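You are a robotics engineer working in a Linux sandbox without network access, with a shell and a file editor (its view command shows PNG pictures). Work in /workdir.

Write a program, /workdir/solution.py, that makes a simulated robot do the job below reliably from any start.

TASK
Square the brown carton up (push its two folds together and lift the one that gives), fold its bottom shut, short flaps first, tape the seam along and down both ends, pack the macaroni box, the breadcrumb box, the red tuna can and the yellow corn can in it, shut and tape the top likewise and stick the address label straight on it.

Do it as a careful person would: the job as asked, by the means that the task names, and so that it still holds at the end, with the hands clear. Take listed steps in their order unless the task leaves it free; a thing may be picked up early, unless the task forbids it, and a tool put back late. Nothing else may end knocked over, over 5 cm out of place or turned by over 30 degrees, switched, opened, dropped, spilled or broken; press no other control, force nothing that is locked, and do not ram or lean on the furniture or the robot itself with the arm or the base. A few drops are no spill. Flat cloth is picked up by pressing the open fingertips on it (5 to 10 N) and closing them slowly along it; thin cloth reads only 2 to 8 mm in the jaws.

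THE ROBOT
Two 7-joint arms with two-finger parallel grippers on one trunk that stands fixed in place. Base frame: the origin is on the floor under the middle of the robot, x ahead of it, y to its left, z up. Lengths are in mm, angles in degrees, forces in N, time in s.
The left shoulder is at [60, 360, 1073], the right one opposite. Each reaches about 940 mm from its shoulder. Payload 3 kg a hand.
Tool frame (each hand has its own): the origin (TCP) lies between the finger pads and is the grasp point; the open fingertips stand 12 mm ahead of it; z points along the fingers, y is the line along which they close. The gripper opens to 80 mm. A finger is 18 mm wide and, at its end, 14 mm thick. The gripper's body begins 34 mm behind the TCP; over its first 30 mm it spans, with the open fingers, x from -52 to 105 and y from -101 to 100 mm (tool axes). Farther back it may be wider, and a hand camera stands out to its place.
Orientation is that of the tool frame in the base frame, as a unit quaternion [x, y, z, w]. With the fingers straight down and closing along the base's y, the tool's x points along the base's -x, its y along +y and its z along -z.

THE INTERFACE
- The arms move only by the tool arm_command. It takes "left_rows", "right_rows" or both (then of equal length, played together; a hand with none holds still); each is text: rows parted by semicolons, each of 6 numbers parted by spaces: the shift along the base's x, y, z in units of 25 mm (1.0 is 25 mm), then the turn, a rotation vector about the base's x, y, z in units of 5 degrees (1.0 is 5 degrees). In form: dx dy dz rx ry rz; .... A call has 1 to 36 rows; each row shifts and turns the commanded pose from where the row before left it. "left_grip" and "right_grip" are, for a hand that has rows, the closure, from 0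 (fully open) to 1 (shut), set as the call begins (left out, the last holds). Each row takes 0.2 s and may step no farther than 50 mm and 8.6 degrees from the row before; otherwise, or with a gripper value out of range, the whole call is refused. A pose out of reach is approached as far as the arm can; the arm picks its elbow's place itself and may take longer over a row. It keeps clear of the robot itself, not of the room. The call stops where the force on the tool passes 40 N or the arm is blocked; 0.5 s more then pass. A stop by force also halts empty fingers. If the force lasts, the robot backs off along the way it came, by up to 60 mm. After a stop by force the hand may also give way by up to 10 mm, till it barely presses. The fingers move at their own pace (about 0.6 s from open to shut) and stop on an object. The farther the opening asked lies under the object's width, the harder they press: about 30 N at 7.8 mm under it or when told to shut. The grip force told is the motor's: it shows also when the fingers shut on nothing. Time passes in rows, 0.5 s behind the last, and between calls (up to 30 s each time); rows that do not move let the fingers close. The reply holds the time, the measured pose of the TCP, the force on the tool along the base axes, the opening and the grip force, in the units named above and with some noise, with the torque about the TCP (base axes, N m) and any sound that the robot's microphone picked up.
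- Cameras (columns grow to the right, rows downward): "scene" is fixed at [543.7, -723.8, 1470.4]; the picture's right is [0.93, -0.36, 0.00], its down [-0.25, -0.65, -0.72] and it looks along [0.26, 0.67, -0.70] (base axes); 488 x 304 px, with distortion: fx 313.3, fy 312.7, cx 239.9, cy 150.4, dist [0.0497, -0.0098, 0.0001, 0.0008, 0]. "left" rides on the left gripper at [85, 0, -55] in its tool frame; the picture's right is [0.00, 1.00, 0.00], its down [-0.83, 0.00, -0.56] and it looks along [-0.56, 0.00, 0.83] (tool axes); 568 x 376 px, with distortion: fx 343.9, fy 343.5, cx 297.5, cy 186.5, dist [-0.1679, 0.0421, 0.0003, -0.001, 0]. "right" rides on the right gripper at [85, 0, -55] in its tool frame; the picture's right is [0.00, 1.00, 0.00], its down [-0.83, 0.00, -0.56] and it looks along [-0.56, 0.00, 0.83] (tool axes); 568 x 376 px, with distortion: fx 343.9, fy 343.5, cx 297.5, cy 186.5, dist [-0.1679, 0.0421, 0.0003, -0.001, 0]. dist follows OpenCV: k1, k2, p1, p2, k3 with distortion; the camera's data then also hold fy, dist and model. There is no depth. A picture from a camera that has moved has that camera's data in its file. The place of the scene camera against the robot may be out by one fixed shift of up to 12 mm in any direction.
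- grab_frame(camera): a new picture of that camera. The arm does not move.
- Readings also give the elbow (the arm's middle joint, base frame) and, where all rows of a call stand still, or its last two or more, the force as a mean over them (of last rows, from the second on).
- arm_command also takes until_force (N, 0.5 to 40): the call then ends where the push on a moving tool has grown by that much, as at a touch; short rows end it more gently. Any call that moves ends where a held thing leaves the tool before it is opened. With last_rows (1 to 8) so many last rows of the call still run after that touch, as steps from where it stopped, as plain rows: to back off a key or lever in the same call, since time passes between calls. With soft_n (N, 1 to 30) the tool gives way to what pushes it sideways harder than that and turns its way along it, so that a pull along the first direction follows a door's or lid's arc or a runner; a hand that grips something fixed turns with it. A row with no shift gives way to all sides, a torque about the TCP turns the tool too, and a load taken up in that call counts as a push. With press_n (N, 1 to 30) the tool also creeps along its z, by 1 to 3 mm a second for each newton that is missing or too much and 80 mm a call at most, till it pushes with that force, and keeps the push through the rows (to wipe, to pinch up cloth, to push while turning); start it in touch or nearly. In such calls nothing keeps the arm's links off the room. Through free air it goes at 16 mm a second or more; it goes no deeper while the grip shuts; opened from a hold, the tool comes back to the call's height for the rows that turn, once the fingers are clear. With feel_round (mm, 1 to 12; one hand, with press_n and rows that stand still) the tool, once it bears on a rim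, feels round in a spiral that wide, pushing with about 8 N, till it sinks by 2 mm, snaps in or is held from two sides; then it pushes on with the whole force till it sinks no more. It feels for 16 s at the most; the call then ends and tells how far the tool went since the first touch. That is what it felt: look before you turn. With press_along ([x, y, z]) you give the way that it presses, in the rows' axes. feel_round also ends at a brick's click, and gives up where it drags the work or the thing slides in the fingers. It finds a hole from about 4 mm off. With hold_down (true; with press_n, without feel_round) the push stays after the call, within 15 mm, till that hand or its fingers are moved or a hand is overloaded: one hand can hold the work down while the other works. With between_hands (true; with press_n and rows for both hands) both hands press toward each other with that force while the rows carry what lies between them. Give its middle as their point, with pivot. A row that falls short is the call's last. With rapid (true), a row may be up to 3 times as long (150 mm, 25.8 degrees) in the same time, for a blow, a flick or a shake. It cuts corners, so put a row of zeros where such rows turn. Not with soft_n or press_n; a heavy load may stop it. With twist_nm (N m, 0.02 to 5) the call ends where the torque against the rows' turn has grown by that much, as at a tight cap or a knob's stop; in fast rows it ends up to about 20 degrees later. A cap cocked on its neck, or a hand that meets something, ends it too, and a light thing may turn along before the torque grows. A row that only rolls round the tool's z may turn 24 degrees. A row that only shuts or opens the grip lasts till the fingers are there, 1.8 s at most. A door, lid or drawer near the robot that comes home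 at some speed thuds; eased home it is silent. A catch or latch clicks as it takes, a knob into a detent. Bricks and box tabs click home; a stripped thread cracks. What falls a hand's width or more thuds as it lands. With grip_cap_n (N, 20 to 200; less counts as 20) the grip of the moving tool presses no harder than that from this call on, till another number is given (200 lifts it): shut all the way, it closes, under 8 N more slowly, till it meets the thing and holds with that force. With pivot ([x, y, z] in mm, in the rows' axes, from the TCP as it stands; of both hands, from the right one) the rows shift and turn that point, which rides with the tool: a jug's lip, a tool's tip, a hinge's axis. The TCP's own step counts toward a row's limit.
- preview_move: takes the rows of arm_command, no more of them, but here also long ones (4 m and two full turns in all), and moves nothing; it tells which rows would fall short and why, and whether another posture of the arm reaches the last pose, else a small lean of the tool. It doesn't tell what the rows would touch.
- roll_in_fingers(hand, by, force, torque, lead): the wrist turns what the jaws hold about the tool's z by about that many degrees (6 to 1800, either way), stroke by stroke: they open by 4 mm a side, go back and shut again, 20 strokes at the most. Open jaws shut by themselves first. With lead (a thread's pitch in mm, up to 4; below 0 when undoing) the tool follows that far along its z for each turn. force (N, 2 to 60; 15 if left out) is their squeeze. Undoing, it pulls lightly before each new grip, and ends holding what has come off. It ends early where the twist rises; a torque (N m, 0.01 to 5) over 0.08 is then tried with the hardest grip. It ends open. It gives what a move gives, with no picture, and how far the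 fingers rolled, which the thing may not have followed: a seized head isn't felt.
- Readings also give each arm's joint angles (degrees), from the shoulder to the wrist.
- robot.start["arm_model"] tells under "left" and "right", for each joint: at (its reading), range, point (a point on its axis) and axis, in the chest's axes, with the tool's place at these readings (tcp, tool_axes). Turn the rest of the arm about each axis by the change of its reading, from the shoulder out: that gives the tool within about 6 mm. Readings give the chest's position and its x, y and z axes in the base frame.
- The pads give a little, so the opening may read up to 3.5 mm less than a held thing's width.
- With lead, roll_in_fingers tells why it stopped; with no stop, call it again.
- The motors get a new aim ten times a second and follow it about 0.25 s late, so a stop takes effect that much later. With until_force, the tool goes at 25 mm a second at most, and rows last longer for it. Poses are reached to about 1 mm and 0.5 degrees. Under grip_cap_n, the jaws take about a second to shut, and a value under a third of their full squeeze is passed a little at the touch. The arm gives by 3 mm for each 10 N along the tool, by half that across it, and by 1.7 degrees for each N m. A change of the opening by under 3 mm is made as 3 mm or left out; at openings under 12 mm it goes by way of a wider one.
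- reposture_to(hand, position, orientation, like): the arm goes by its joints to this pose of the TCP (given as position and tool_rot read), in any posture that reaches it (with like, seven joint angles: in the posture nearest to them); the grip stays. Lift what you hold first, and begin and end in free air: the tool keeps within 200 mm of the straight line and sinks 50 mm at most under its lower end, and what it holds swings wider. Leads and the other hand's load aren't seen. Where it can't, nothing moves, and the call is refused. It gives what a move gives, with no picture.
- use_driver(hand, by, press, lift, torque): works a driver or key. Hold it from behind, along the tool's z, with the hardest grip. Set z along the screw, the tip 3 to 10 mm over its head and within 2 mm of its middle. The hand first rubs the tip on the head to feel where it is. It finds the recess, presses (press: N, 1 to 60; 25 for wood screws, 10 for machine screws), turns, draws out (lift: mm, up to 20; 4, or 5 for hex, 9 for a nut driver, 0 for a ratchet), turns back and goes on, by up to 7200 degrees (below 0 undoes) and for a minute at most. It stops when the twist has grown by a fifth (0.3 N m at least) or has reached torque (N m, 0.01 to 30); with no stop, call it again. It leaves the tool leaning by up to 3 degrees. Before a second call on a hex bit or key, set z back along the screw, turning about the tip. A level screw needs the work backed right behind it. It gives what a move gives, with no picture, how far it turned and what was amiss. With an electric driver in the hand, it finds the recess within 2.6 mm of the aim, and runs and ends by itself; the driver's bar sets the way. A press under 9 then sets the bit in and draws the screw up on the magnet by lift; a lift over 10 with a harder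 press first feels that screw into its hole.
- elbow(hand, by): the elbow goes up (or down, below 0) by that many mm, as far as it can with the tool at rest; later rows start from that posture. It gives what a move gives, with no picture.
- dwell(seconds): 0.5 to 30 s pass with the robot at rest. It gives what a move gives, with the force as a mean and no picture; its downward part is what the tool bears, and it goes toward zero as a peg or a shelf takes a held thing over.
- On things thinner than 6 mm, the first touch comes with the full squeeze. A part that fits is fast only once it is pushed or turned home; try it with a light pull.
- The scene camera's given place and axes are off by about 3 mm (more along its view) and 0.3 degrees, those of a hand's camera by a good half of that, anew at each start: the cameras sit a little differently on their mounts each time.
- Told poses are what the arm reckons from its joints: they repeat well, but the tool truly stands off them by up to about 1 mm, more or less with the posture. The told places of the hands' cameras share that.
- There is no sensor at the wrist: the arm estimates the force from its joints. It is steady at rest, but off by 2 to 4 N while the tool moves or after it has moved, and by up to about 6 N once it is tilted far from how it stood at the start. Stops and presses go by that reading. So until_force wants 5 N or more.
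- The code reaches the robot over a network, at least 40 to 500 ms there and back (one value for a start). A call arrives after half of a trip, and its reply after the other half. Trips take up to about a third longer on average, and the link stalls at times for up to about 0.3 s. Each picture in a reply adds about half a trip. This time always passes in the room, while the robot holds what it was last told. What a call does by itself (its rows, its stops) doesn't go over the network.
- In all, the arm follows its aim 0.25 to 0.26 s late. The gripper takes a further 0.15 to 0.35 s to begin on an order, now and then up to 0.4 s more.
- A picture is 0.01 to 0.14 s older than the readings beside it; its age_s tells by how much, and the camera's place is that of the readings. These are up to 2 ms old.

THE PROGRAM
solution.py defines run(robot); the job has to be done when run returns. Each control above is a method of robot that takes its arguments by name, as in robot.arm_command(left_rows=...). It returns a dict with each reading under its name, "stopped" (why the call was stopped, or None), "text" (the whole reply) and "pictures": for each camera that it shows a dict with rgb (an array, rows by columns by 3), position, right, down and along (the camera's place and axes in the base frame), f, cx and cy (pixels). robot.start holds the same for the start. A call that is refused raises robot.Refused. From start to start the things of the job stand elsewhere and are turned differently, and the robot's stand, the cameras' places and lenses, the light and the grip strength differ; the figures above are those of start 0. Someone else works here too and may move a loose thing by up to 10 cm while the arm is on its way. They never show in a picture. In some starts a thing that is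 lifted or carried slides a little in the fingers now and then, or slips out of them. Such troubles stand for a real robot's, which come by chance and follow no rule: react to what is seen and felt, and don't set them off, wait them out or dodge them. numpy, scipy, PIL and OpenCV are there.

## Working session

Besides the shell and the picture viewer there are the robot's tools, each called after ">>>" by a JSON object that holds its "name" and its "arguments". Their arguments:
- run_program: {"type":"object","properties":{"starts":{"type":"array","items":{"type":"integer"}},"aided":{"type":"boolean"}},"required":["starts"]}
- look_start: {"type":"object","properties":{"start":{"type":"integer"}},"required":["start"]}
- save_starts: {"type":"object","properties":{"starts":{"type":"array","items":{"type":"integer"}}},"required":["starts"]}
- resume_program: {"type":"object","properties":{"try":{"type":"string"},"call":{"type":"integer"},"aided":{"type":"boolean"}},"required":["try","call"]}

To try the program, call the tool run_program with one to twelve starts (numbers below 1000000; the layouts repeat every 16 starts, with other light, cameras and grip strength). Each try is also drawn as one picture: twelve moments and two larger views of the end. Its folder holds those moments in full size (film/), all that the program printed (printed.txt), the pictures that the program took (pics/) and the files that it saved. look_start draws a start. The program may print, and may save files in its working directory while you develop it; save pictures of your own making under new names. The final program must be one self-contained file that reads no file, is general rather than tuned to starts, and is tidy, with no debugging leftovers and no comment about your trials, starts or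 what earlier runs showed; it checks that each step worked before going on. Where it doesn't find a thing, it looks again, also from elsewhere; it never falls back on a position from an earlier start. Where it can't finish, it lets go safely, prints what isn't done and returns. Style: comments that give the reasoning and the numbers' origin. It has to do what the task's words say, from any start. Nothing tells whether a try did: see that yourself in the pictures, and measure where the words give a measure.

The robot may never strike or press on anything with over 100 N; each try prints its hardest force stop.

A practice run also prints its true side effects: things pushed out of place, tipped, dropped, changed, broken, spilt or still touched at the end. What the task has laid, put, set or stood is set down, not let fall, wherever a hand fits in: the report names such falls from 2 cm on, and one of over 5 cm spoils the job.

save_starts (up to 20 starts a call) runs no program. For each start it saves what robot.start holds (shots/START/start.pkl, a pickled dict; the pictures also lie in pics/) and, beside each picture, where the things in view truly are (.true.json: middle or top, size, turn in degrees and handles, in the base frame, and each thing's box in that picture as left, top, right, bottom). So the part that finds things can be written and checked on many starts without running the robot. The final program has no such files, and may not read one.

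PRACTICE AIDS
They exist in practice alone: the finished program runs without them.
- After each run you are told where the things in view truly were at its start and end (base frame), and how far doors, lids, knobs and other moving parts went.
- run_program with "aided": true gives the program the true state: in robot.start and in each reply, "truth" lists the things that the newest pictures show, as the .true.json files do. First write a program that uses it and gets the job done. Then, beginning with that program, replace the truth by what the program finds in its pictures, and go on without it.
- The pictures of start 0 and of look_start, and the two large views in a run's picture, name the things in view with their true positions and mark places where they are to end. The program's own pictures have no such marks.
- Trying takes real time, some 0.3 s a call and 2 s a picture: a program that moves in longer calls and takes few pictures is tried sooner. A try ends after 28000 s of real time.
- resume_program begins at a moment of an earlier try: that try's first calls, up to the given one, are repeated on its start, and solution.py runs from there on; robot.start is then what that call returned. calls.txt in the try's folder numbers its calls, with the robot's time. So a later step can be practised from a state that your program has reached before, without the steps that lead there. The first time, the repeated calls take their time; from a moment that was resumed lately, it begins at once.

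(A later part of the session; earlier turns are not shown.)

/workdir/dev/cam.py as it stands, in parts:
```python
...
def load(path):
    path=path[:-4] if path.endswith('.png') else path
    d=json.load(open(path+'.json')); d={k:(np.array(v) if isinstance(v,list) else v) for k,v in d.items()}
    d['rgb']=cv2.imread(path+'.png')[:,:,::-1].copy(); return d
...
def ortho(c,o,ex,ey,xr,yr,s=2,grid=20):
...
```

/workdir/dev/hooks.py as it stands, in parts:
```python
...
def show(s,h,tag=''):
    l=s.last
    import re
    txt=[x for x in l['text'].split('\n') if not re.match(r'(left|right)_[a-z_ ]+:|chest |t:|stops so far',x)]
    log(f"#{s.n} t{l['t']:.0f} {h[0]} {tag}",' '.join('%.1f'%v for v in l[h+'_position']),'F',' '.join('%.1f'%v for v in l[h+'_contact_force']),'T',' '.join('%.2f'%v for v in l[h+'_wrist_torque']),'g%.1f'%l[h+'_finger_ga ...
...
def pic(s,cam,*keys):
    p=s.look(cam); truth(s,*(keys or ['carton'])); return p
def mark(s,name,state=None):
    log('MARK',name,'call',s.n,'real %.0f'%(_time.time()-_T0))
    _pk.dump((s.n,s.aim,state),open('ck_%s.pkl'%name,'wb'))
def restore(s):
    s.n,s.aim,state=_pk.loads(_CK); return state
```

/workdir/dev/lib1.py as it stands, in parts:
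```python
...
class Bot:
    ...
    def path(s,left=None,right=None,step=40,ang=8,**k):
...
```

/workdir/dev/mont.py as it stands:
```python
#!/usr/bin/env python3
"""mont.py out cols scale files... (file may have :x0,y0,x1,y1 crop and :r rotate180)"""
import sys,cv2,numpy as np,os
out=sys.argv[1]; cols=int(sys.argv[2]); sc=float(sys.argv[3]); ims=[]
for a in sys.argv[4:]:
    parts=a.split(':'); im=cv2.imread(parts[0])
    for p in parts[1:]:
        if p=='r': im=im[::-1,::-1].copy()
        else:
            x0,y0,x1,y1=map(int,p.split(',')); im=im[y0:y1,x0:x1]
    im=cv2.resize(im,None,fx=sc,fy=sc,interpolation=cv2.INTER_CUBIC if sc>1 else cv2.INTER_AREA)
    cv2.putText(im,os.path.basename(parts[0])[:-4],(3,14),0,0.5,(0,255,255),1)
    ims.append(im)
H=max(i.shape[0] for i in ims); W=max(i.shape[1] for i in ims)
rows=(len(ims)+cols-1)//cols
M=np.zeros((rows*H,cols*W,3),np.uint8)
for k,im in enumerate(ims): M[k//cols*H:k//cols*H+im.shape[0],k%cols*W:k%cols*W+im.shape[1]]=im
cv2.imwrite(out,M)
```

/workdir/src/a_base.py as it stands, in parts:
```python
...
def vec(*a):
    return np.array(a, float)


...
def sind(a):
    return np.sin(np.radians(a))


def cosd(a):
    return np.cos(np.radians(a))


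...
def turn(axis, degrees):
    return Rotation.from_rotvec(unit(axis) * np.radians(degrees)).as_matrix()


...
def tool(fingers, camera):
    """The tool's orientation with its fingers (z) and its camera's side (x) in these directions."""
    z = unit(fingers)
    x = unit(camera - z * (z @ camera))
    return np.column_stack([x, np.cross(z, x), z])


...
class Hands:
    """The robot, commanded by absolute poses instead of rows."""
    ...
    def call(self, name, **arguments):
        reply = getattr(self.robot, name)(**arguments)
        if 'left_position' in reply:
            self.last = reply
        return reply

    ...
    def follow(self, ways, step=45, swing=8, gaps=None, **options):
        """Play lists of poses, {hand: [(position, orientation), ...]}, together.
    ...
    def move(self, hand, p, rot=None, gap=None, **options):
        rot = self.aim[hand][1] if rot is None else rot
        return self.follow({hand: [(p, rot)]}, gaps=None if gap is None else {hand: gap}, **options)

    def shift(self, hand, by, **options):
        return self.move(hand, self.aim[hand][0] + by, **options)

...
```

```bash
cd /workdir; cut -c1-330 runs/012_start11/log.txt; grep MARK runs/012_start27/log.txt; ls -l --time-style=full-iso runs/012*/log.txt runs/012*/solution.py runs/012*/film.png; cd runs/012_start11/pics; python3 ../../../dev/mont.py /tmp/m.png 2 1 $(ls *.png | tail -4)
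```

```text
#1 t3 r e1.6/0.2 723.2 -198.9 801.1 F -0.5 -0.7 1.8 T 0.08 -0.12 -0.10 g80.0 q 10 44 3 94 -3 41 16 left joints allow a turn about the tool's z of: [180.0, -180.0] | right joints allow a turn about the tool's z of: [130.0, -250.0]
#1 t3 l e1.5/0.5 599.4 49.9 951.4 F 0.3 0.2 -0.2 T 0.10 -0.08 0.09 g80.0 q 12 21 18 109 -9 50 -54 left joints allow a turn about the tool's z of: [180.0, -180.0] | right joints allow a turn about the tool's z of: [130.0, -250.0]
#2 t4 r e1.1/0.2 722.4 -199.1 777.7 F 0.5 -1.7 0.5 T 0.09 -0.06 -0.20 g80.0 q 10 46 3 94 -4 39 16 right joints allow a turn about the tool's z of: [130.0, -250.0]
#3 t5 r e15.1/0.1 722.3 -199.5 775.1 F 0.2 -1.5 1.3 T 0.12 -0.03 -0.03 g80.0 q 10 47 3 93 -4 39 16 right joints allow a turn about the tool's z of: [130.0, -250.0] | stopped in row 1 (right hand): UF
#4 t6 r e1.9/0.2 722.4 -199.5 775.0 F -1.3 -1.9 5.0 T 0.05 -0.03 -0.08 g80.0 q 10 47 3 93 -4 39 16 right joints allow a turn about the tool's z of: [130.0, -250.0]
#5 t8 r e1.9/0.3 652.7 -199.1 774.9 F 1.7 -0.4 5.2 T -0.08 0.03 0.01 g80.0 q 11 38 3 111 -4 30 18 right joints allow a turn about the tool's z of: [140.0, -260.0]
#6 t9 r e0.9/0.1 651.9 -199.8 922.3 F 0.3 -1.4 -0.3 T 0.13 -0.03 -0.13 g80.0 q 10 21 4 112 -2 45 16 right joints allow a turn about the tool's z of: [110.0, -260.0]
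#7 pic right
   TRUTH back W 178@[665, -275, 761]; back b 0; back t 0; brown carton [669, -125, 752] y-91 t0; front b 0; front t 0; left W 2@[670, -90, 758]; left b 0; left t 0
#8 t13 l e1.5/0.2 654.0 2.1 768.7 F -1.0 -0.5 -1.0 T -0.05 -0.24 0.06 g48.0 q 14 50 17 94 -9 33 -57 left joints allow a turn about the tool's z of: [180.0, -210.0] | right joints allow a turn about the tool's z of: [250.0, -150.0]
#8 t13 r e1.7/0.3 654.6 -401.5 775.4 F 0.0 -0.4 1.7 T 0.02 0.04 -0.12 g48.0 q -16 36 12 115 -15 29 -83 left joints allow a turn about the tool's z of: [180.0, -210.0] | right joints allow a turn about the tool's z of: [250.0, -150.0]
#9 t15 l e12.5/1.2 655.5 -6.0 763.8 F -2.8 25.4 2.7 T 0.04 0.07 -0.43 g48.5 q 15 51 17 91 -9 35 -56 left joints allow a turn about the tool's z of: [180.0, -210.0] | right joints allow a turn about the tool's z of: [250.0, -150.0]
#9 t15 r e14.1/1.5 655.0 -393.9 771.8 F 1.1 -26.1 0.6 T -0.21 -0.17 -0.55 g48.4 q -15 37 11 115 -15 29 -81 left joints allow a turn about the tool's z of: [180.0, -210.0] | right joints allow a turn about the tool's z of: [250.0, -150.0]
#10 t17 l e3.6/0.7 654.6 -4.7 763.8 F -1.3 8.2 -0.7 T -0.02 -0.04 -0.18 g48.2 q 15 51 17 92 -9 34 -56 left joints allow a turn about the tool's z of: [180.0, -210.0] | right joints allow a turn about the tool's z of: [250.0, -150.0]
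#10 t17 r e4.5/0.6 654.7 -381.5 826.8 F 1.2 -8.4 1.4 T -0.11 -0.02 -0.42 g48.2 q -16 30 14 117 -13 33 -82 left joints allow a turn about the tool's z of: [180.0, -210.0] | right joints allow a turn about the tool's z of: [250.0, -150.0]
#11 t19 l e1.6/0.4 654.1 -3.1 763.6 F -0.5 3.0 -1.9 T 0.03 -0.13 -0.03 g48.1 q 14 51 17 92 -9 34 -56 left joints allow a turn about the tool's z of: [180.0, -210.0] | right joints allow a turn about the tool's z of: [240.0, -150.0]
#11 t19 r e2.4/0.3 654.6 -357.2 866.1 F 1.3 -4.5 0.5 T 0.07 -0.05 -0.22 g48.1 q -15 25 16 117 -11 38 -81 left joints allow a turn about the tool's z of: [180.0, -210.0] | right joints allow a turn about the tool's z of: [240.0, -150.0]
#12 t21 l e1.4/0.3 653.9 -3.3 763.3 F -0.3 1.6 -3.5 T 0.05 -0.19 0.01 g48.1 q 15 51 17 92 -9 33 -56 left joints allow a turn about the tool's z of: [180.0, -210.0] | right joints allow a turn about the tool's z of: [240.0, -160.0]
#12 t21 r e2.2/0.3 654.9 -326.9 891.6 F 0.8 -4.0 1.5 T -0.01 -0.03 -0.26 g48.1 q -14 22 17 117 -10 41 -79 left joints allow a turn about the tool's z of: [180.0, -210.0] | right joints allow a turn about the tool's z of: [240.0, -160.0]
#13 pic right
   TRUTH back W 123@[667, -208, 881]; left W 57@[670, -56, 818]
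#14 t23 r e1.4/0.2 654.1 -398.2 796.3 F 0.1 -1.0 1.4 T 0.13 0.03 -0.13 g48.0 q -17 34 13 116 -14 31 -84 right joints allow a turn about the tool's z of: [250.0, -150.0]
#15 t24 l e1.0/0.3 653.1 3.3 863.0 F -0.1 0.2 -1.8 T -0.11 -0.18 0.11 g48.0 q 11 39 20 97 -7 41 -57 left joints allow a turn about the tool's z of: [170.0, -200.0] | right joints allow a turn about the tool's z of: [250.0, -150.0]
#15 t24 r e0.9/0.2 653.5 -410.9 870.2 F 0.7 -0.1 -0.4 T -0.02 0.05 -0.22 g48.0 q -20 25 15 117 -10 38 -87 left joints allow a turn about the tool's z of: [170.0, -200.0] | right joints allow a turn about the tool's z of: [250.0, -150.0]
#16 pic right
   TRUTH back W 163@[665, -271, 800]; left W 17@[669, -89, 778]; right W 17@[665, -310, 774]
MARK ajar call 16 real 37
#17 t28 l e0.8/0.5 490.7 -124.8 879.8 F 1.5 -1.5 -4.1 T -0.05 -0.50 0.23 g20.0 q 127 89 -74 117 -49 16 56 left joints allow a turn about the tool's z of: [280.0, -80.0]
#18 t29 l e0.7/0.2 490.2 -124.7 751.4 F 1.1 -1.0 -4.2 T -0.11 -0.49 0.26 g20.0 q 114 85 -56 103 -67 35 74 left joints allow a turn about the tool's z of: [280.0, -50.0]
#19 pic left
   TRUTH back W 163@[665, -271, 800]; back b 0; brown carton [668, -128, 752] y-91 t0; front b 0; left W 17@[669, -89, 778]; left b 0; right W 17@[665, -310, 774]; right b -0; right t -0
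#20 pic scene
   TRUTH back W 163@[665, -271, 800]; back b 0; brown carton [668, -128, 752] y-91 t0; front b 0; left W 17@[669, -89, 778]; left b 0; right W 17@[665, -310, 774]; right b -0; right t -0
MARK ajar call 16 real 39
-rw-r--r-- 1 agent agent 1327336 1970-01-01 00:00:00.000000000 +0000 runs/012_start11/film.png
-rw-r--r-- 1 agent agent    5418 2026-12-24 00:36:54.959098524 +0000 runs/012_start11/log.txt
-rw-r--r-- 1 agent agent   10696 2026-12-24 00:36:10.516898172 +0000 runs/012_start11/solution.py
-rw-r--r-- 1 agent agent 1403440 1970-01-01 00:00:00.000000000 +0000 runs/012_start27/film.png
-rw-r--r-- 1 agent agent    5466 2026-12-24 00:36:58.491098673 +0000 runs/012_start27/log.txt
-rw-r--r-- 1 agent agent   10696 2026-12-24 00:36:11.955925422 +0000 runs/012_start27/solution.py
```

View /tmp/m.png

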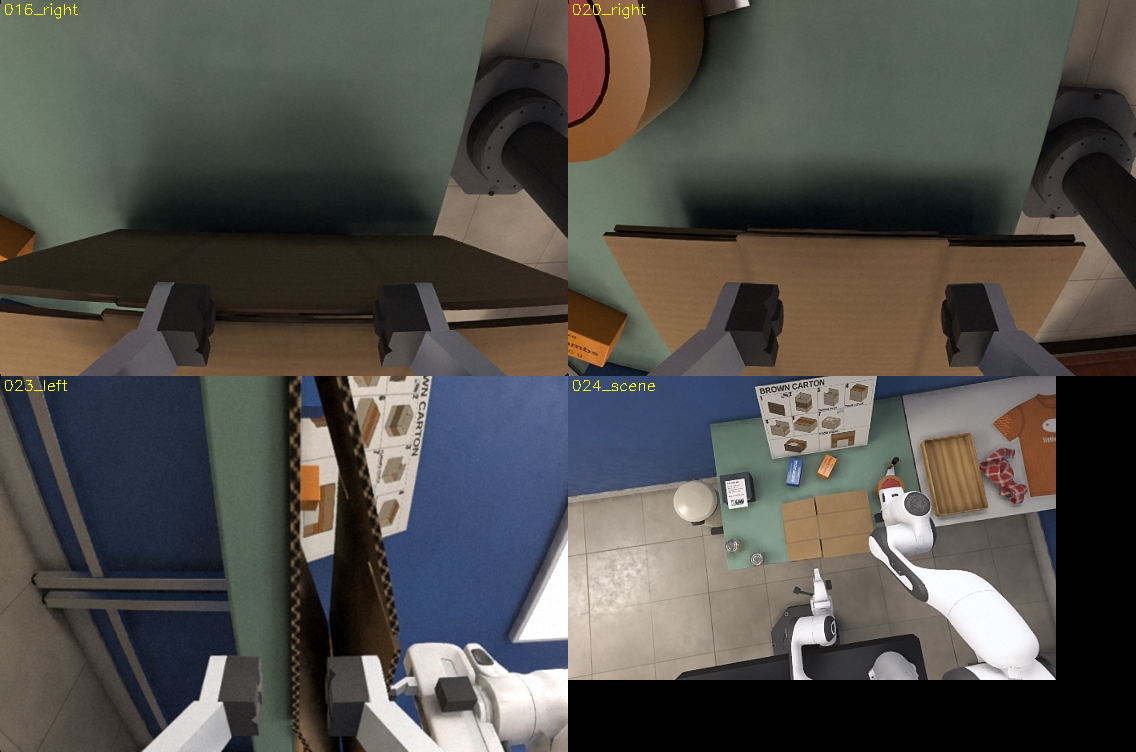

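```bash
cd /workdir; cat > dev/tab.py <<'E'
import sys; sys.path.insert(0,'dev')
from cam import *
ims=[]
for s in range(16):
    c=load(f'shots/{s}/pics/000_scene.png')
    im=ortho(c,[0,0,750],[0,-1,0],[1,0,0],(-450,800),(430,1100),s=0.29,grid=0)
    for h in ('left','right'):
        c=load(f'shots/{s}/pics/000_{h}.png'); i2=ortho(c,[0,0,750],[0,-1,0],[1,0,0],(-450,800),(430,1100),s=0.29,grid=0)
        m=(i2.sum(2)>0)&(im.sum(2)==0); im[m]=i2[m]
    for x in (500,600,700,800,900): cv2.line(im,(0,int((1100-x)*.29)),(12,int((1100-x)*.29)),(0,255,255),1)
    cv2.line(im,(0,int((1100-555)*.29)),(im.shape[1],int((1100-555)*.29)),(0,255,255),1)
    for y in (300,0,-300,-600): cv2.line(im,(int((450-y)*.29),im.shape[0]-25),(int((450-y)*.29),im.shape[0]),(0,255,255),1)
    cv2.putText(im,str(s),(3,14),0,0.5,(0,255,255),1); ims.append(im)
cv2.imwrite('/tmp/m.png',np.vstack([np.hstack(ims[i:i+4]) for i in range(0,16,4)]))
E
python3 dev/tab.py
```

```text
(no output)
```

View /tmp/m.png

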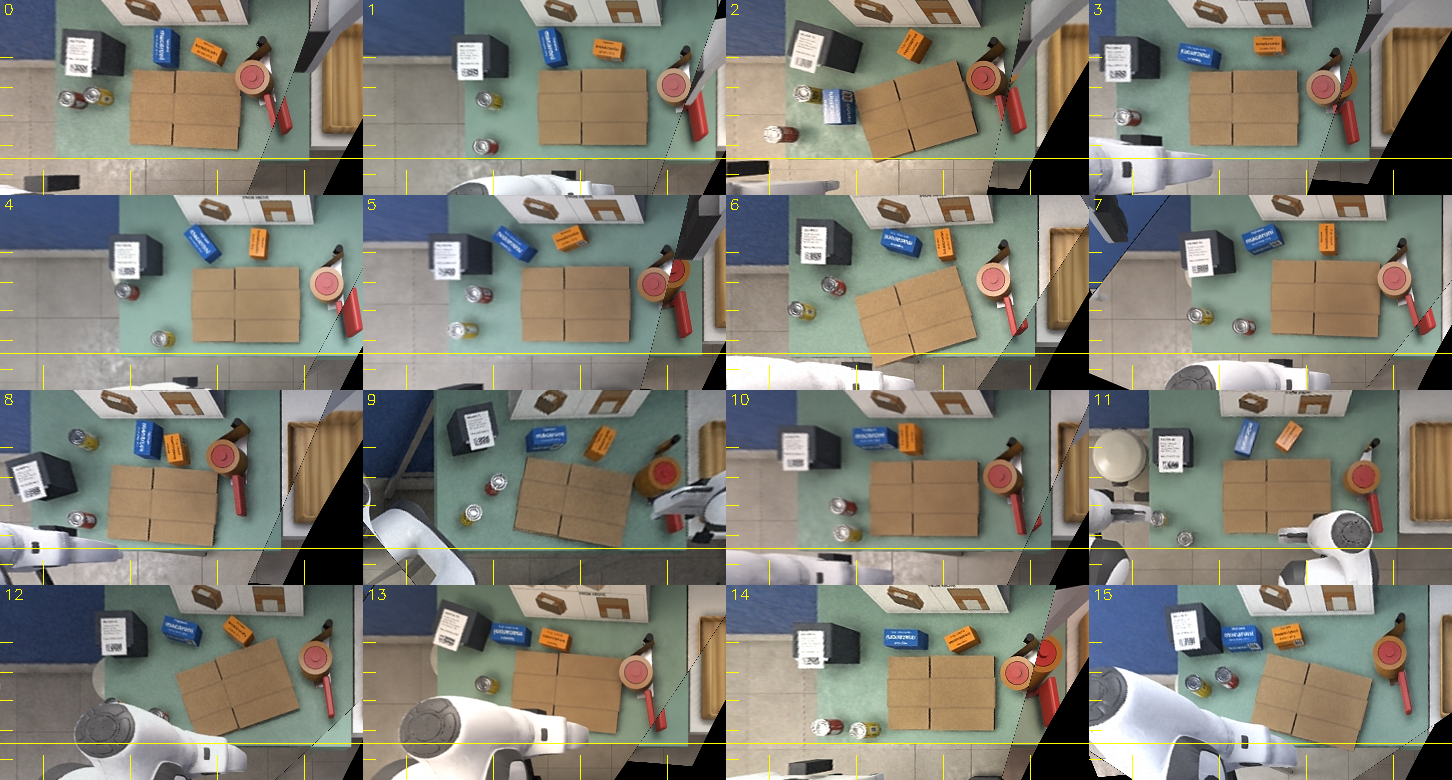

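```bash
cd /workdir; sed -i "s/if not re.match(r'(left|right)_\[a-z_ \]+:|chest |t:|stops so far',x)/if not re.match(r'(left|right)_[a-z_ ]+:|chest |t:|stops so far|(left|right) joints allow',x)/" dev/hooks.py; cat > dev/f2.py <<'E'
def tip_pose(p,rot,inward):
    s=np.sign(rot[:,0]@inward)
    return p-12*rot[:,2]-9*s*rot[:,0],rot
DOWN=tool(-Z,-X)
def run(robot):
    b=Hands(robot)
    yA=-15; x=723
    RR=tool(-Z,Y); RL=tool(-Z,Y)
    b.follow({R:[(vec(x,-200,790),DOWN)],L:[(vec(600,50,950),RL)]})
    b.move(R,vec(x,-200,760),until_force=6)
    b.shift(R,-Z*5)
    b.shift(R,-X*45,step=15)
    b.shift(R,Z*100); pic(b,R,'carton')
    x=678; yC=yA-370
    RL=turn(X,-1.5)@RL
    pl=tip_pose(vec(x,yA+7,750.6+0.5),RL,-Y)[0]; pr=tip_pose(vec(x,yC-7,759),RR,Y)[0]
    b.follow({L:[(pl+Z*60,RL),(pl+Z*4,RL)],R:[(pr+Z*60,RR),(pr+Z*4,RR)]},gaps={L:48,R:48})
    b.follow({L:[(pl,RL),(pl-Y*21,RL)],R:[(pr,RR),(pr+Y*21,RR)]},step=4)
    def C(t,pre=0): return pr+Y*(7+pre+150*(1-cosd(t)))+Z*150*(sind(t)-sind(2)),RR
    def arc(ts):
        W={L:[],R:[]}
        for t in ts:
            pre=np.interp(t,[8,25,40],[14,3,0])
            W[L].append((pl-Y*(7+pre),RL)); W[R].append(C(t,pre))
        b.follow(W,step=10)
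    arc(range(4,25,2)); arc(range(27,62,3)); pic(b,R,'wall')
    b.call('dwell',seconds=3)
    b.follow({R:[C(t,-7) for t in range(54,10,-6)]})
    b.follow({L:[(pl+Z*100,RL)]}); pic(b,L,'wall')
    mark(b,'ajar')
    rot=turn(Y,-60)@DOWN
    tip=vec(x-126,yA-150,753.5)
    def low(p): return p-12*rot[:,2]-9*rot[:,0],rot
    b.follow({L:[low(tip+vec(-40,0,120)),low(tip+vec(-30,0,4))]},gaps={L:60}); pic(b,L,'wall')
    b.follow({L:[low(tip+vec(14,0,3))]},step=10)
    b.follow({L:[low(tip+vec(14,0,-6))]},step=3); pic(b,L,'carton')
    mark(b,'pinned')
    def C2(t):
        # finger's face against the fold, then its tip on the wall
        p=C(min(t,90))[0]
        if t>90: p=p+135*vec(0,-cosd(t),sind(t)-1)
        return p,RR
    for top,hold in ((90,0),(120,0),(120,5),(140,0)):
        b.follow({R:[C2(t) for t in range(18 if top==90 else top-70,top+1,4)]+[C2(top)]},step=15); pic(b,R,'wall')
        if hold: b.call('dwell',seconds=hold)
        b.follow({R:[(C2(t)[0]-Y*5,RR) for t in range(top,top-70,-8)]}); pic(b,R,'wall')
    b.call('dwell',seconds=10); pic(b,L,'carton'); pic(b,'scene')
E
dev/b f2.py
```

```text
(no output)
```

>>> {"name": "run_program", "arguments": {"starts": [11], "aided": true}}

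```text
start 11: the program ran to its end; ended at 81 s after 40 calls; force stops 0; side effects: kit carton front bottom is still touched; picture: runs/013_start11/film.png
truly, at the start (base frame, mm): brown carton middle [723.0, -125.0, 752.0], turned -90.0 degrees; macaroni box middle [917.0, -98.0, 770.0], turned 162.0 degrees; brown carton inside top [678.0, -125.0, 828.0], turned -90.0 degrees; breadcrumb box middle [922.0, -239.0, 767.0], turned 145.0 degrees; red tuna can middle [578.0, 109.0, 769.0], turned 2.0 degrees; yellow corn can middle [645.0, 199.0, 771.0], turned 38.0 degrees; address label middle [848.0, 145.0, 825.0], turned -90.0 degrees; brown carton back bottom flap middle [634.0, -275.0, 761.0], turned to 0.0 degrees (shut 90.0, open 0.0); brown carton back wall middle [723.0, -275.0, 761.0], turned to 178.0 degrees (shut 90.0, open 0.0); brown carton front bottom flap middle [634.0, -125.0, 752.0], turned to 0.0 degrees (shut 90.0, open 0.0); brown carton left bottom flap middle [638.0, -90.0, 758.0], turned to 0.0 degrees (shut 90.0, open 0.0); brown carton back top flap middle [812.0, -275.0, 761.0], turned to 0.0 degrees (shut 90.0, open 0.0); brown carton left wall middle [723.0, -90.0, 758.0], turned to 2.0 degrees (shut 90.0, open 0.0); red tape gun middle [747.0, -496.0, 779.0], turned 10.0 degrees; brown carton front top flap middle [812.0, -125.0, 752.0], turned to 0.0 degrees (shut 90.0, open 0.0); label feeder middle [874.0, 145.0, 787.0], turned -90.0 degrees
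truly, at the end (base frame, mm): macaroni box middle [917.0, -98.0, 770.0], turned 162.0 degrees; brown carton inside top [637.0, -127.0, 828.0], turned -90.0 degrees; breadcrumb box middle [922.0, -239.0, 767.0], turned 145.0 degrees; red tuna can middle [578.0, 109.0, 769.0], turned 2.0 degrees; yellow corn can middle [645.0, 199.0, 771.0], turned 38.0 degrees; address label middle [848.0, 145.0, 825.0], turned -90.0 degrees; brown carton front bottom flap middle [592.0, -127.0, 752.0], turned to -0.1 degrees (shut 90.0, open 0.0); brown carton right wall middle [681.0, -250.0, 828.0], turned to 81.4 degrees (shut 90.0, open 0.0); brown carton right bottom flap middle [596.0, -250.0, 827.0], turned to -0.1 degrees (shut 90.0, open 0.0); brown carton right top flap middle [766.0, -250.0, 827.0], turned to -0.0 degrees (shut 90.0, open 0.0); brown carton back wall middle [681.0, -149.0, 904.0], turned to 98.6 degrees (shut 90.0, open 0.0); brown carton back bottom flap middle [592.0, -149.0, 904.0], turned to 0.0 degrees (shut 90.0, open 0.0); brown carton left bottom flap middle [596.0, -26.0, 828.0], turned to 0.0 degrees (shut 90.0, open 0.0); brown carton back top flap middle [770.0, -149.0, 904.0], turned to 0.0 degrees (shut 90.0, open 0.0); brown carton left wall middle [681.0, -26.0, 828.0], turned to 81.4 degrees (shut 90.0, open 0.0); brown carton left top flap middle [766.0, -26.0, 828.0], turned to 0.0 degrees (shut 90.0, open 0.0)
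truly, parts that move: brown carton back bottom flap turns from 90 (shut) to 0 (open) degrees: 0 at the start, 0 to 0 on the way, 0 at the end; brown carton back wall turns from 90 (shut) to 0 (open) degrees: 178 at the start, 45 to 178 on the way, 98.6 at the end; brown carton front bottom flap turns from 90 (shut) to 0 (open) degrees: 0 at the start, -0.1 to 0.1 on the way, -0.1 at the end; brown carton left bottom flap turns from 90 (shut) to 0 (open) degrees: 0 at the start, 0 to 0 on the way, 0 at the end; brown carton back top flap turns from 90 (shut) to 0 (open) degrees: 0 at the start, 0 to 0 on the way, 0 at the end; brown carton left wall turns from 90 (shut) to 0 (open) degrees: 2 at the start, 2 to 135 on the way, 81.4 at the end; brown carton front top flap turns from 90 (shut) to 0 (open) degrees: 0 at the start, 0 to 0 on the way, 0 at the end; brown carton left top flap turns from 90 (shut) to 0 (open) degrees: 0 at the start, 0 to 0 on the way, 0 at the end
```

```bash
cd /workdir; R=$(dev/last); cut -c1-230 $R/log.txt
```

```text
#1 t3 r e1.4/0.2 723.0 -199.4 791.3 F -0.5 -0.9 1.9 T 0.09 -0.11 -0.09 g80.0 q 10 45 3 94 -3 40 16 
#1 t3 l e0.7/0.4 599.5 50.5 950.2 F 0.1 0.4 -0.7 T 0.08 -0.11 0.12 g80.0 q 12 21 18 109 -9 50 -54 
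#2 t5 r e14.9/0.1 723.0 -199.2 774.9 F -0.4 -2.0 0.7 T 0.17 -0.11 -0.07 g80.0 q 10 47 3 93 -4 39 16 stopped in row 1 (right hand): UF
#3 t6 r e4.8/0.3 723.4 -199.1 774.7 F -3.8 -2.8 9.6 T 0.04 -0.06 -0.10 g80.0 q 10 47 3 93 -4 39 16 
#4 t7 r e5.2/0.5 679.7 -199.0 774.8 F 2.8 -0.8 7.4 T 0.05 -0.10 -0.05 g80.0 q 11 41 3 105 -4 33 17 
#5 t8 r e0.7/0.0 677.3 -199.2 869.8 F -0.5 -0.8 0.6 T -0.06 -0.04 0.00 g80.0 q 10 30 4 107 -3 42 16 
#6 pic right
   TRUTH back W 178@[681, -275, 761]; back b 0; back t 0; brown carton [681, -125, 752] y-90 t0; front b 0; front t 0; left W 2@[681, -90, 758]; left b 0; left t 0
#7 t12 l e1.7/0.3 678.9 0.6 768.1 F 0.4 -0.5 -0.6 T 0.02 -0.09 0.19 g48.0 q 18 54 14 83 -14 43 -52 
#7 t12 r e0.4/0.4 677.7 -401.2 775.2 F -0.3 -0.2 1.0 T -0.08 -0.12 -0.06 g48.0 q 8 39 -12 109 15 32 75 
#8 t14 l e13.1/1.0 681.5 -7.1 763.4 F -3.5 24.8 4.0 T 0.04 0.02 -0.42 g48.2 q 19 56 13 80 -14 45 -52 
#8 t14 r e13.4/0.6 677.9 -393.4 772.1 F 0.1 -24.5 1.5 T -0.34 -0.01 -0.10 g48.1 q 10 40 -13 109 15 31 77 
#9 t16 l e4.0/0.1 679.5 -5.7 763.5 F -0.5 5.4 -1.0 T -0.04 -0.12 -0.04 g48.1 q 19 55 13 81 -14 44 -52 
#9 t16 r e3.6/0.3 677.8 -380.9 827.4 F 0.0 -6.7 0.9 T -0.12 -0.16 -0.24 g48.1 q 12 33 -14 111 13 36 79 
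#10 t19 l e6.1/1.1 680.8 -0.8 765.2 F -1.9 10.6 2.5 T -0.76 -0.27 -0.15 g48.0 q 18 54 14 83 -14 42 -53 
#10 t19 r e5.0/0.4 677.9 -323.8 897.0 F 1.1 -9.9 0.1 T 0.01 -0.10 -0.29 g48.0 q 18 25 -15 111 9 43 87 
#11 pic right
   TRUTH back W 123@[682, -206, 885]; left W 57@[683, -55, 818]
#13 t25 r e1.4/0.3 677.5 -398.1 798.2 F -1.2 -1.0 0.7 T 0.07 -0.08 -0.08 g48.0 q 10 36 -13 110 15 34 76 
#14 t27 l e0.4/0.1 678.3 1.6 862.9 F -0.3 -0.1 -1.8 T -0.04 -0.05 0.10 g48.0 q 16 44 16 86 -12 50 -53 
#15 pic left
   TRUTH back W 160@[681, -268, 806]; left W 20@[681, -87, 781]
MARK ajar call 15 real 54
#16 t31 l e0.9/0.3 516.7 -164.3 771.4 F -0.4 -1.0 -3.1 T -0.09 -0.41 0.27 g60.0 q 112 88 -61 105 23 5 75 
#17 pic left
   TRUTH back W 160@[681, -268, 806]; left W 20@[681, -87, 781]
#18 t32 l e1.1/0.2 560.6 -164.9 771.3 F -0.3 -1.4 -2.3 T -0.05 -0.27 0.24 g60.0 q 105 88 -61 99 22 5 74 
#19 t34 l e5.8/0.3 560.7 -164.7 767.1 F -1.0 0.5 8.4 T 0.07 -0.34 0.28 g60.1 q 105 89 -61 98 22 5 74 
#20 pic left
   TRUTH back W 160@[681, -268, 806]; back b 0; back t 0; front b -0; front t 0; left W 20@[681, -87, 781]; left b 0; left t 0; right b -0
MARK pinned call 20 real 64
#21 t38 r e1.0/0.3 677.2 -244.5 915.9 F 0.0 -1.2 0.4 T -0.03 -0.05 -0.02 g48.0 q 24 24 -14 109 8 46 94 
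#22 pic right
   TRUTH back W 90@[681, -126, 905]; left W 90@[681, -14, 829]; right W 90@[681, -238, 829]
#23 t41 r e0.7/0.3 677.8 -383.7 832.2 F -0.4 0.3 1.3 T -0.04 0.04 -0.08 g48.0 q 12 32 -14 111 13 37 78 
#24 pic right
   TRUTH back W 147@[681, -253, 837]; left W 33@[681, -78, 796]; right W 33@[681, -301, 793]
#25 t46 r e3.0/0.4 677.5 -174.8 900.1 F -1.7 -0.7 5.2 T 0.13 -0.06 -0.14 g48.0 q 28 28 -12 105 8 46 100 
#26 pic right
   TRUTH back W 62@[681, -57, 888]; left W 118@[681, 20, 819]; right W 118@[681, -203, 821]
#27 t49 r e0.7/0.4 677.4 -332.5 890.0 F 1.0 -0.2 0.7 T 0.08 0.17 -0.05 g48.0 q 17 26 -15 112 10 43 85 
#28 pic right
   TRUTH back W 124@[681, -211, 879]; left W 56@[681, -57, 817]; right W 56@[681, -280, 814]
#29 t54 r e2.9/0.4 677.4 -174.7 899.9 F 0.4 0.6 5.4 T -0.04 0.01 -0.11 g48.0 q 28 28 -12 105 8 46 101 
#30 pic right
   TRUTH back W 62@[681, -57, 888]; left W 118@[681, 20, 819]; right W 118@[681, -203, 821]
#32 t62 r e1.0/0.3 677.0 -332.8 890.4 F -0.1 -1.1 0.5 T 0.16 0.04 -0.09 g48.0 q 17 26 -15 112 10 43 85 
#33 pic right
   TRUTH back W 113@[681, -184, 894]; left W 67@[681, -44, 824]; right W 67@[681, -267, 822]
#34 t67 r e6.5/0.4 677.6 -138.9 873.8 F -3.3 -2.5 13.0 T 0.14 0.14 0.00 g48.1 q 29 33 -11 102 8 44 103 
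#35 pic right
   TRUTH back W 45@[681, -20, 861]; left W 135@[681, 38, 805]; right W 135@[681, -185, 808]
#36 t69 r e0.7/0.2 677.5 -284.8 911.5 F -0.6 -0.9 0.4 T 0.10 -0.18 -0.18 g48.0 q 21 24 -15 110 8 45 91 
#37 pic right
   TRUTH back W 98@[681, -148, 904]; left W 82@[681, -26, 828]; right W 82@[681, -249, 828]
#39 pic left
   TRUTH back W 99@[681, -149, 904]; back b 0; back t 0; front b -0; front t 0; left W 81@[681, -26, 828]; left b 0; left t 0; right W 81@[681, -250, 828]; right b -0
#40 pic scene
   TRUTH back W 99@[681, -149, 904]; back b 0; back t 0; front b -0; front t 0; left W 81@[681, -26, 828]; left b 0; left t 0; right W 81@[681, -250, 828]; right b -0
```

```bash
cd /workdir; R=$(dev/last); cd $R/pics; ls *.png | tr '\n' ' '; python3 ../../../dev/mont.py /tmp/m.png 3 0.8 $(ls *.png | sed -n '6,8p') $(ls *.png | tail -3)
```

```text
000_left.png 000_right.png 000_scene.png 007_right.png 014_right.png 019_left.png 022_left.png 025_left.png 028_right.png 030_right.png 033_right.png 035_right.png 038_right.png 042_right.png 045_right.png 047_right.png 050_left.png 051_scene.png 
```

View /tmp/m.png

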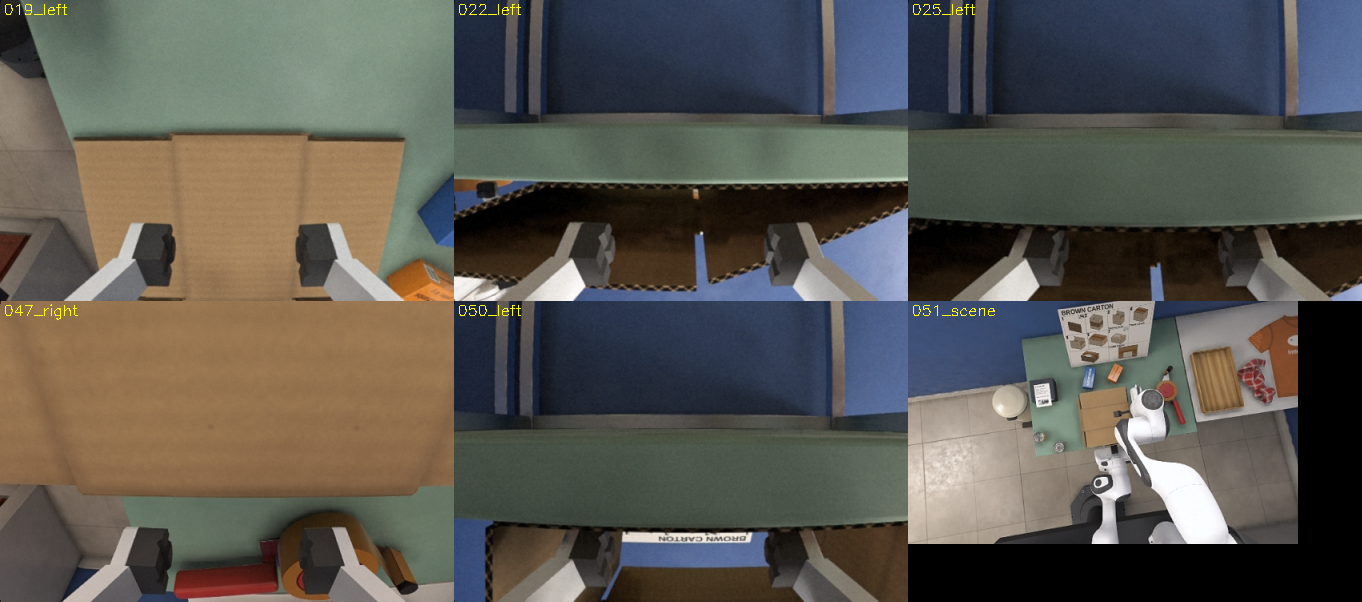

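```bash
cd /workdir; cat > dev/f3.py <<'E'
def tip_pose(p,rot,inward):
    s=np.sign(rot[:,0]@inward)
    return p-12*rot[:,2]-9*s*rot[:,0],rot
DOWN=tool(-Z,-X)
SIDE={L:1,R:-1}
def side_tool(h,pitch): return tool(vec(0,-SIDE[h]*cosd(pitch),-sind(pitch)),Z)
def run(robot):
    b=Hands(robot); restore(b)
    yA=-15; x=678; yC=yA-370; RR=tool(-Z,Y)
    pr=tip_pose(vec(x,yC-7,759),RR,Y)[0]
    def C(t,pre=0): return pr+Y*(7+pre+150*(1-cosd(t)))+Z*150*(sind(t)-sind(2)),RR
    def C2(t):
        p=C(min(t,90))[0]
        if t>90: p=p+135*vec(0,-cosd(t),sind(t)-1)
        return p,RR
    b.follow({R:[C2(t) for t in range(18,139,6)]},step=20); pic(b,R,'wall')
    b.call('dwell',seconds=10)
    b.follow({R:[(C2(t)[0]-Y*5,RR) for t in range(138,70,-8)]}); pic(b,R,'wall')
    b.shift(L,Z*8); b.shift(L,-X*50)
    c=vec(681,-126,828.3); off=vec(-12,0,38); a0=38
    def grasp(h,c,a,out):
        T=turn(Y,a); rot=turn(Y,-a0)@side_tool(h,22)
        p=tip_pose(off+Y*SIDE[h]*(113.5+out),rot,-Y*SIDE[h])[0]
        return c+T@p,T@rot
    b.follow({L:[(vec(480,-100,950),DOWN)],R:[(vec(660,-330,980),DOWN)]})
    b.follow({h:[(grasp(h,c,0,40)[0]+Z*100,grasp(h,c,0,40)[1]),grasp(h,c,0,15)] for h in (L,R)},gaps={L:36,R:36})
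    mark(b,'square')
    b.follow({h:[grasp(h,c,0,-4)] for h in (L,R)},step=5)
    def cen(a,lift): return vec(np.interp(a,[0,90],[681,650]),-126,750+lift+126.5*sind(a)+78.3*cosd(a))
    b.follow({h:[grasp(h,cen(a,15),a,-4) for a in range(0,91,6)] for h in (L,R)},step=20); pic(b,'scene','carton')
    b.follow({h:[grasp(h,cen(90,0),90,-4)] for h in (L,R)},step=5)
    b.follow({h:[grasp(h,cen(90,0),90,30)] for h in (L,R)},step=10); pic(b,'scene','carton'); pic(b,L,'carton')
    mark(b,'up')
E
dev/b f3.py 13 pinned
```

```text
013_start11 MARK pinned call 20 real 64
```

>>> {"name": "resume_program", "arguments": {"try": "013_start11", "call": 20, "aided": true}}

```text
start 11: the program ran to its end; ended at 69 s after 16 calls; force stops 0; side effects: none; picture: runs/014_start11/film.png
truly, at the start (base frame, mm): brown carton middle [723.0, -125.0, 752.0], turned -90.0 degrees; macaroni box middle [917.0, -98.0, 770.0], turned 162.0 degrees; brown carton inside top [678.0, -125.0, 828.0], turned -90.0 degrees; breadcrumb box middle [922.0, -239.0, 767.0], turned 145.0 degrees; red tuna can middle [578.0, 109.0, 769.0], turned 2.0 degrees; yellow corn can middle [645.0, 199.0, 771.0], turned 38.0 degrees; address label middle [848.0, 145.0, 825.0], turned -90.0 degrees; brown carton back bottom flap middle [634.0, -275.0, 761.0], turned to 0.0 degrees (shut 90.0, open 0.0); brown carton back wall middle [723.0, -275.0, 761.0], turned to 178.0 degrees (shut 90.0, open 0.0); brown carton front bottom flap middle [634.0, -125.0, 752.0], turned to 0.0 degrees (shut 90.0, open 0.0); brown carton left bottom flap middle [638.0, -90.0, 758.0], turned to 0.0 degrees (shut 90.0, open 0.0); brown carton back top flap middle [812.0, -275.0, 761.0], turned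 to 0.0 degrees (shut 90.0, open 0.0); brown carton left wall middle [723.0, -90.0, 758.0], turned to 2.0 degrees (shut 90.0, open 0.0); red tape gun middle [747.0, -496.0, 779.0], turned 10.0 degrees; brown carton front top flap middle [812.0, -125.0, 752.0], turned to 0.0 degrees (shut 90.0, open 0.0); label feeder middle [874.0, 145.0, 787.0], turned -90.0 degrees
truly, at the end (base frame, mm): macaroni box middle [917.0, -98.0, 770.0], turned 162.0 degrees; brown carton inside top [649.0, -125.0, 921.0], turned -90.0 degrees; breadcrumb box middle [922.0, -239.0, 767.0], turned 145.0 degrees; red tuna can middle [578.0, 109.0, 769.0], turned 2.0 degrees; yellow corn can middle [645.0, 199.0, 771.0], turned 38.0 degrees; address label middle [848.0, 145.0, 825.0], turned -90.0 degrees; brown carton right wall middle [650.0, -238.0, 876.0], turned to 89.3 degrees (shut 90.0, open 0.0); brown carton left wall middle [649.0, -14.0, 876.0], turned to 89.3 degrees (shut 90.0, open 0.0); brown carton left bottom flap middle [649.0, -14.0, 961.0], turned to -0.0 degrees (shut 90.0, open 0.0); brown carton right bottom flap middle [650.0, -238.0, 961.0], turned to -0.1 degrees (shut 90.0, open 0.0); brown carton right top flap middle [650.0, -238.0, 792.0], turned to -0.0 degrees (shut 90.0, open 0.0); brown carton left top flap middle [649.0, -14.0, 792.0], turned to -0.0 degrees (shut 90.0, open 0.0); brown carton back wall middle [726.0, -126.0, 876.0], turned to 90.7 degrees (shut 90.0, open 0.0); brown carton back bottom flap middle [726.0, -126.0, 965.0], turned to 0.0 degrees (shut 90.0, open 0.0); brown carton back top flap middle [726.0, -126.0, 788.0], turned to -0.0 degrees (shut 90.0, open 0.0); brown carton front bottom flap middle [573.0, -125.0, 965.0], turned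 to 0.0 degrees (shut 90.0, open 0.0)
truly, parts that move: brown carton back bottom flap turns from 90 (shut) to 0 (open) degrees: 0 at the start, 0 to 0 on the way, 0 at the end; brown carton back wall turns from 90 (shut) to 0 (open) degrees: 178 at the start, 45.2 to 178 on the way, 90.7 at the end; brown carton front bottom flap turns from 90 (shut) to 0 (open) degrees: 0 at the start, -0.1 to 0.1 on the way, 0 at the end; brown carton left bottom flap turns from 90 (shut) to 0 (open) degrees: 0 at the start, 0 to 0 on the way, -0 at the end; brown carton back top flap turns from 90 (shut) to 0 (open) degrees: 0 at the start, 0 to 0 on the way, -0 at the end; brown carton left wall turns from 90 (shut) to 0 (open) degrees: 2 at the start, 2 to 134.8 on the way, 89.3 at the end; brown carton front top flap turns from 90 (shut) to 0 (open) degrees: 0 at the start, 0 to 0 on the way, 0 at the end; brown carton left top flap turns from 90 (shut) to 0 (open) degrees: 0 at the start, 0 to 0 on the way, -0 at the end
```

```bash
cd /workdir; R=$(dev/last); cut -c1-330 $R/log.txt; cd $R/pics;  python3 ../../../dev/mont.py /tmp/m.png 3 0.9 $(ls *.png | tail -3)
```

```text
#21 t38 r e5.3/0.4 678.0 -140.2 875.1 F -1.7 2.8 6.0 T 0.18 -0.23 -0.07 g48.0 q 30 32 -11 102 9 45 103 
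#22 pic right
   TRUTH back W 45@[681, -21, 862]; left W 135@[681, 38, 806]; right W 135@[681, -185, 808]
#24 t52 r e1.0/0.2 677.1 -290.5 910.3 F -0.1 -0.5 0.4 T 0.13 0.10 -0.19 g48.0 q 20 24 -15 111 8 45 90 
#25 pic right
   TRUTH back W 88@[681, -123, 905]; left W 92@[681, -13, 829]; right W 92@[681, -237, 829]
#26 t53 l e1.4/0.2 561.1 -165.1 770.3 F -0.3 -1.1 -3.3 T -0.05 -0.34 0.21 g60.0 q 105 89 -61 99 22 5 74 
#27 t54 l e1.2/0.2 510.8 -164.5 770.1 F 2.0 -0.7 -3.1 T -0.10 -0.19 0.16 g60.0 q 113 87 -61 106 23 5 75 
#28 t57 l e1.8/0.3 481.4 -99.8 951.1 F 0.0 0.2 -0.5 T -0.10 -0.15 -0.01 g60.0 q 86 26 -42 108 22 53 32 
#28 t57 r e0.8/0.4 660.2 -329.2 979.8 F 0.1 -1.0 0.5 T 0.07 0.16 -0.21 g48.0 q 7 14 -4 113 1 52 1 
#29 t61 l e1.3/0.2 672.3 16.6 864.1 F 1.2 -0.3 -3.8 T -0.40 -0.24 -0.08 g36.0 q 40 42 -24 106 117 68 -1 
#29 t61 r e1.6/0.1 670.0 -269.3 862.6 F -1.0 0.7 2.8 T -0.48 -0.12 -0.38 g36.0 q -12 36 5 112 84 69 -6 
MARK square call 29 real 92
#30 t62 l e4.0/0.3 672.6 1.7 864.3 F -0.1 9.0 -2.9 T -0.53 -0.22 -0.19 g36.0 q 41 43 -23 105 118 66 0 
#30 t62 r e4.7/0.5 671.3 -254.7 863.7 F -0.7 -7.5 2.3 T -0.31 -0.25 -0.34 g36.0 q -11 36 6 112 85 67 -6 
#31 t66 l e5.0/0.2 687.0 2.4 902.4 F 2.7 9.0 -4.1 T -0.62 -0.22 -0.32 g36.0 q 28 54 -20 79 91 93 101 
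#31 t66 r e3.9/0.4 683.9 -253.7 901.3 F -2.8 -7.8 -0.1 T -0.23 -0.09 -0.56 g36.0 q -9 49 1 83 61 97 96 
#32 pic scene
   TRUTH back W 90@[727, -126, 892]; back b 0; back t 0; front b 0; left W 90@[651, -13, 892]; left b -0; left t -0; right W 90@[649, -237, 890]; right b -0; right t -0
#33 t67 l e4.0/0.1 686.2 1.6 887.4 F 3.1 8.9 -4.0 T -0.68 0.03 -0.30 g36.0 q 28 55 -20 78 91 92 101 
#33 t67 r e4.7/0.6 685.5 -254.6 886.9 F -3.2 -8.5 2.6 T -0.33 -0.01 -0.62 g36.0 q -9 51 1 82 61 97 95 
#34 t69 l e1.5/0.2 684.9 31.5 887.5 F 1.7 1.7 -4.7 T -0.49 -0.08 -0.03 g36.0 q 27 54 -22 81 90 95 99 
#34 t69 r e1.5/0.3 683.5 -283.7 885.9 F -2.8 0.0 1.3 T -0.38 0.00 -0.65 g36.0 q -11 52 1 81 60 99 94 
#35 pic scene
   TRUTH back W 91@[726, -126, 876]; back b 0; back t -0; front b 0; left W 89@[649, -14, 876]; left b -0; left t -0; right W 89@[650, -238, 876]; right b -0; right t -0
#36 pic left
   TRUTH back W 91@[726, -126, 876]; back b 0; back t -0; front b 0; left W 89@[649, -14, 876]; left b -0; left t -0; right W 89@[650, -238, 876]; right b -0; right t -0
MARK up call 36 real 114
```

View /tmp/m.png

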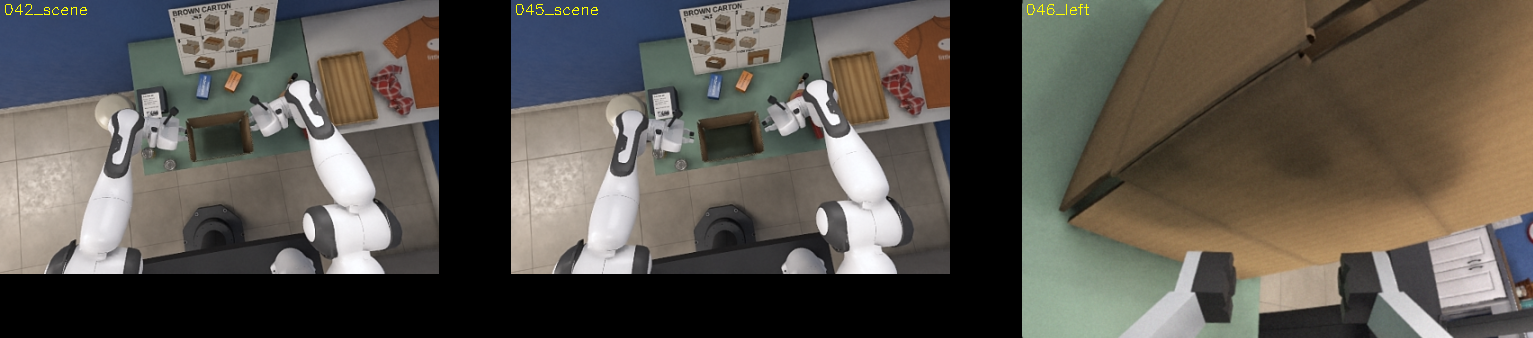

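```bash
cd /workdir; cat > dev/f4.py <<'E'
DOWN=tool(-Z,-X)
SIDE={L:1,R:-1}
def side_tool(h,pitch): return tool(vec(0,-SIDE[h]*cosd(pitch),-sind(pitch)),Z)
def run(robot):
    b=Hands(robot); restore(b)
    c=vec(650,-126,923.5)
    def P(h,u,w,p):
        rot=side_tool(h,p)
        return c+vec(0,SIDE[h]*(110-u),w)-12*rot[:,2]+9*rot[:,0],rot
    def go(pts,**k): b.follow({h:[P(h,*q) for q in pts] for h in (L,R)},**k)
    go([(-40,0,22),(-15,45,22)],gaps={L:50,R:50})
    go([(-4,45,22),(12,44,22),(24,38,22),(26,20,25)],step=8); pic(b,'scene','bottom')
    go([(24,4,28)],step=5); pic(b,'scene','bottom')
    go([(21,-9,32),(19,-12,35)],step=4); pic(b,'scene','bottom'); pic(b,L,'bottom')
    mark(b,'held')
    for t in (3,10,30):
        b.call('dwell',seconds=t)
        go([(20,30,30)],step=15); pic(b,'scene','bottom')
        go([(21,-9,32),(19,-12,35)],step=8); pic(b,'scene','bottom')
    go([(17,-17,40)],step=8); pic(b,'scene','bottom'); b.call('dwell',seconds=10)
    go([(20,30,30),(-20,50,30)],step=15); pic(b,'scene','carton')
    mark(b,'short')
E
dev/b f4.py 14 up
```

```text
014_start11 MARK up call 36 real 114
```

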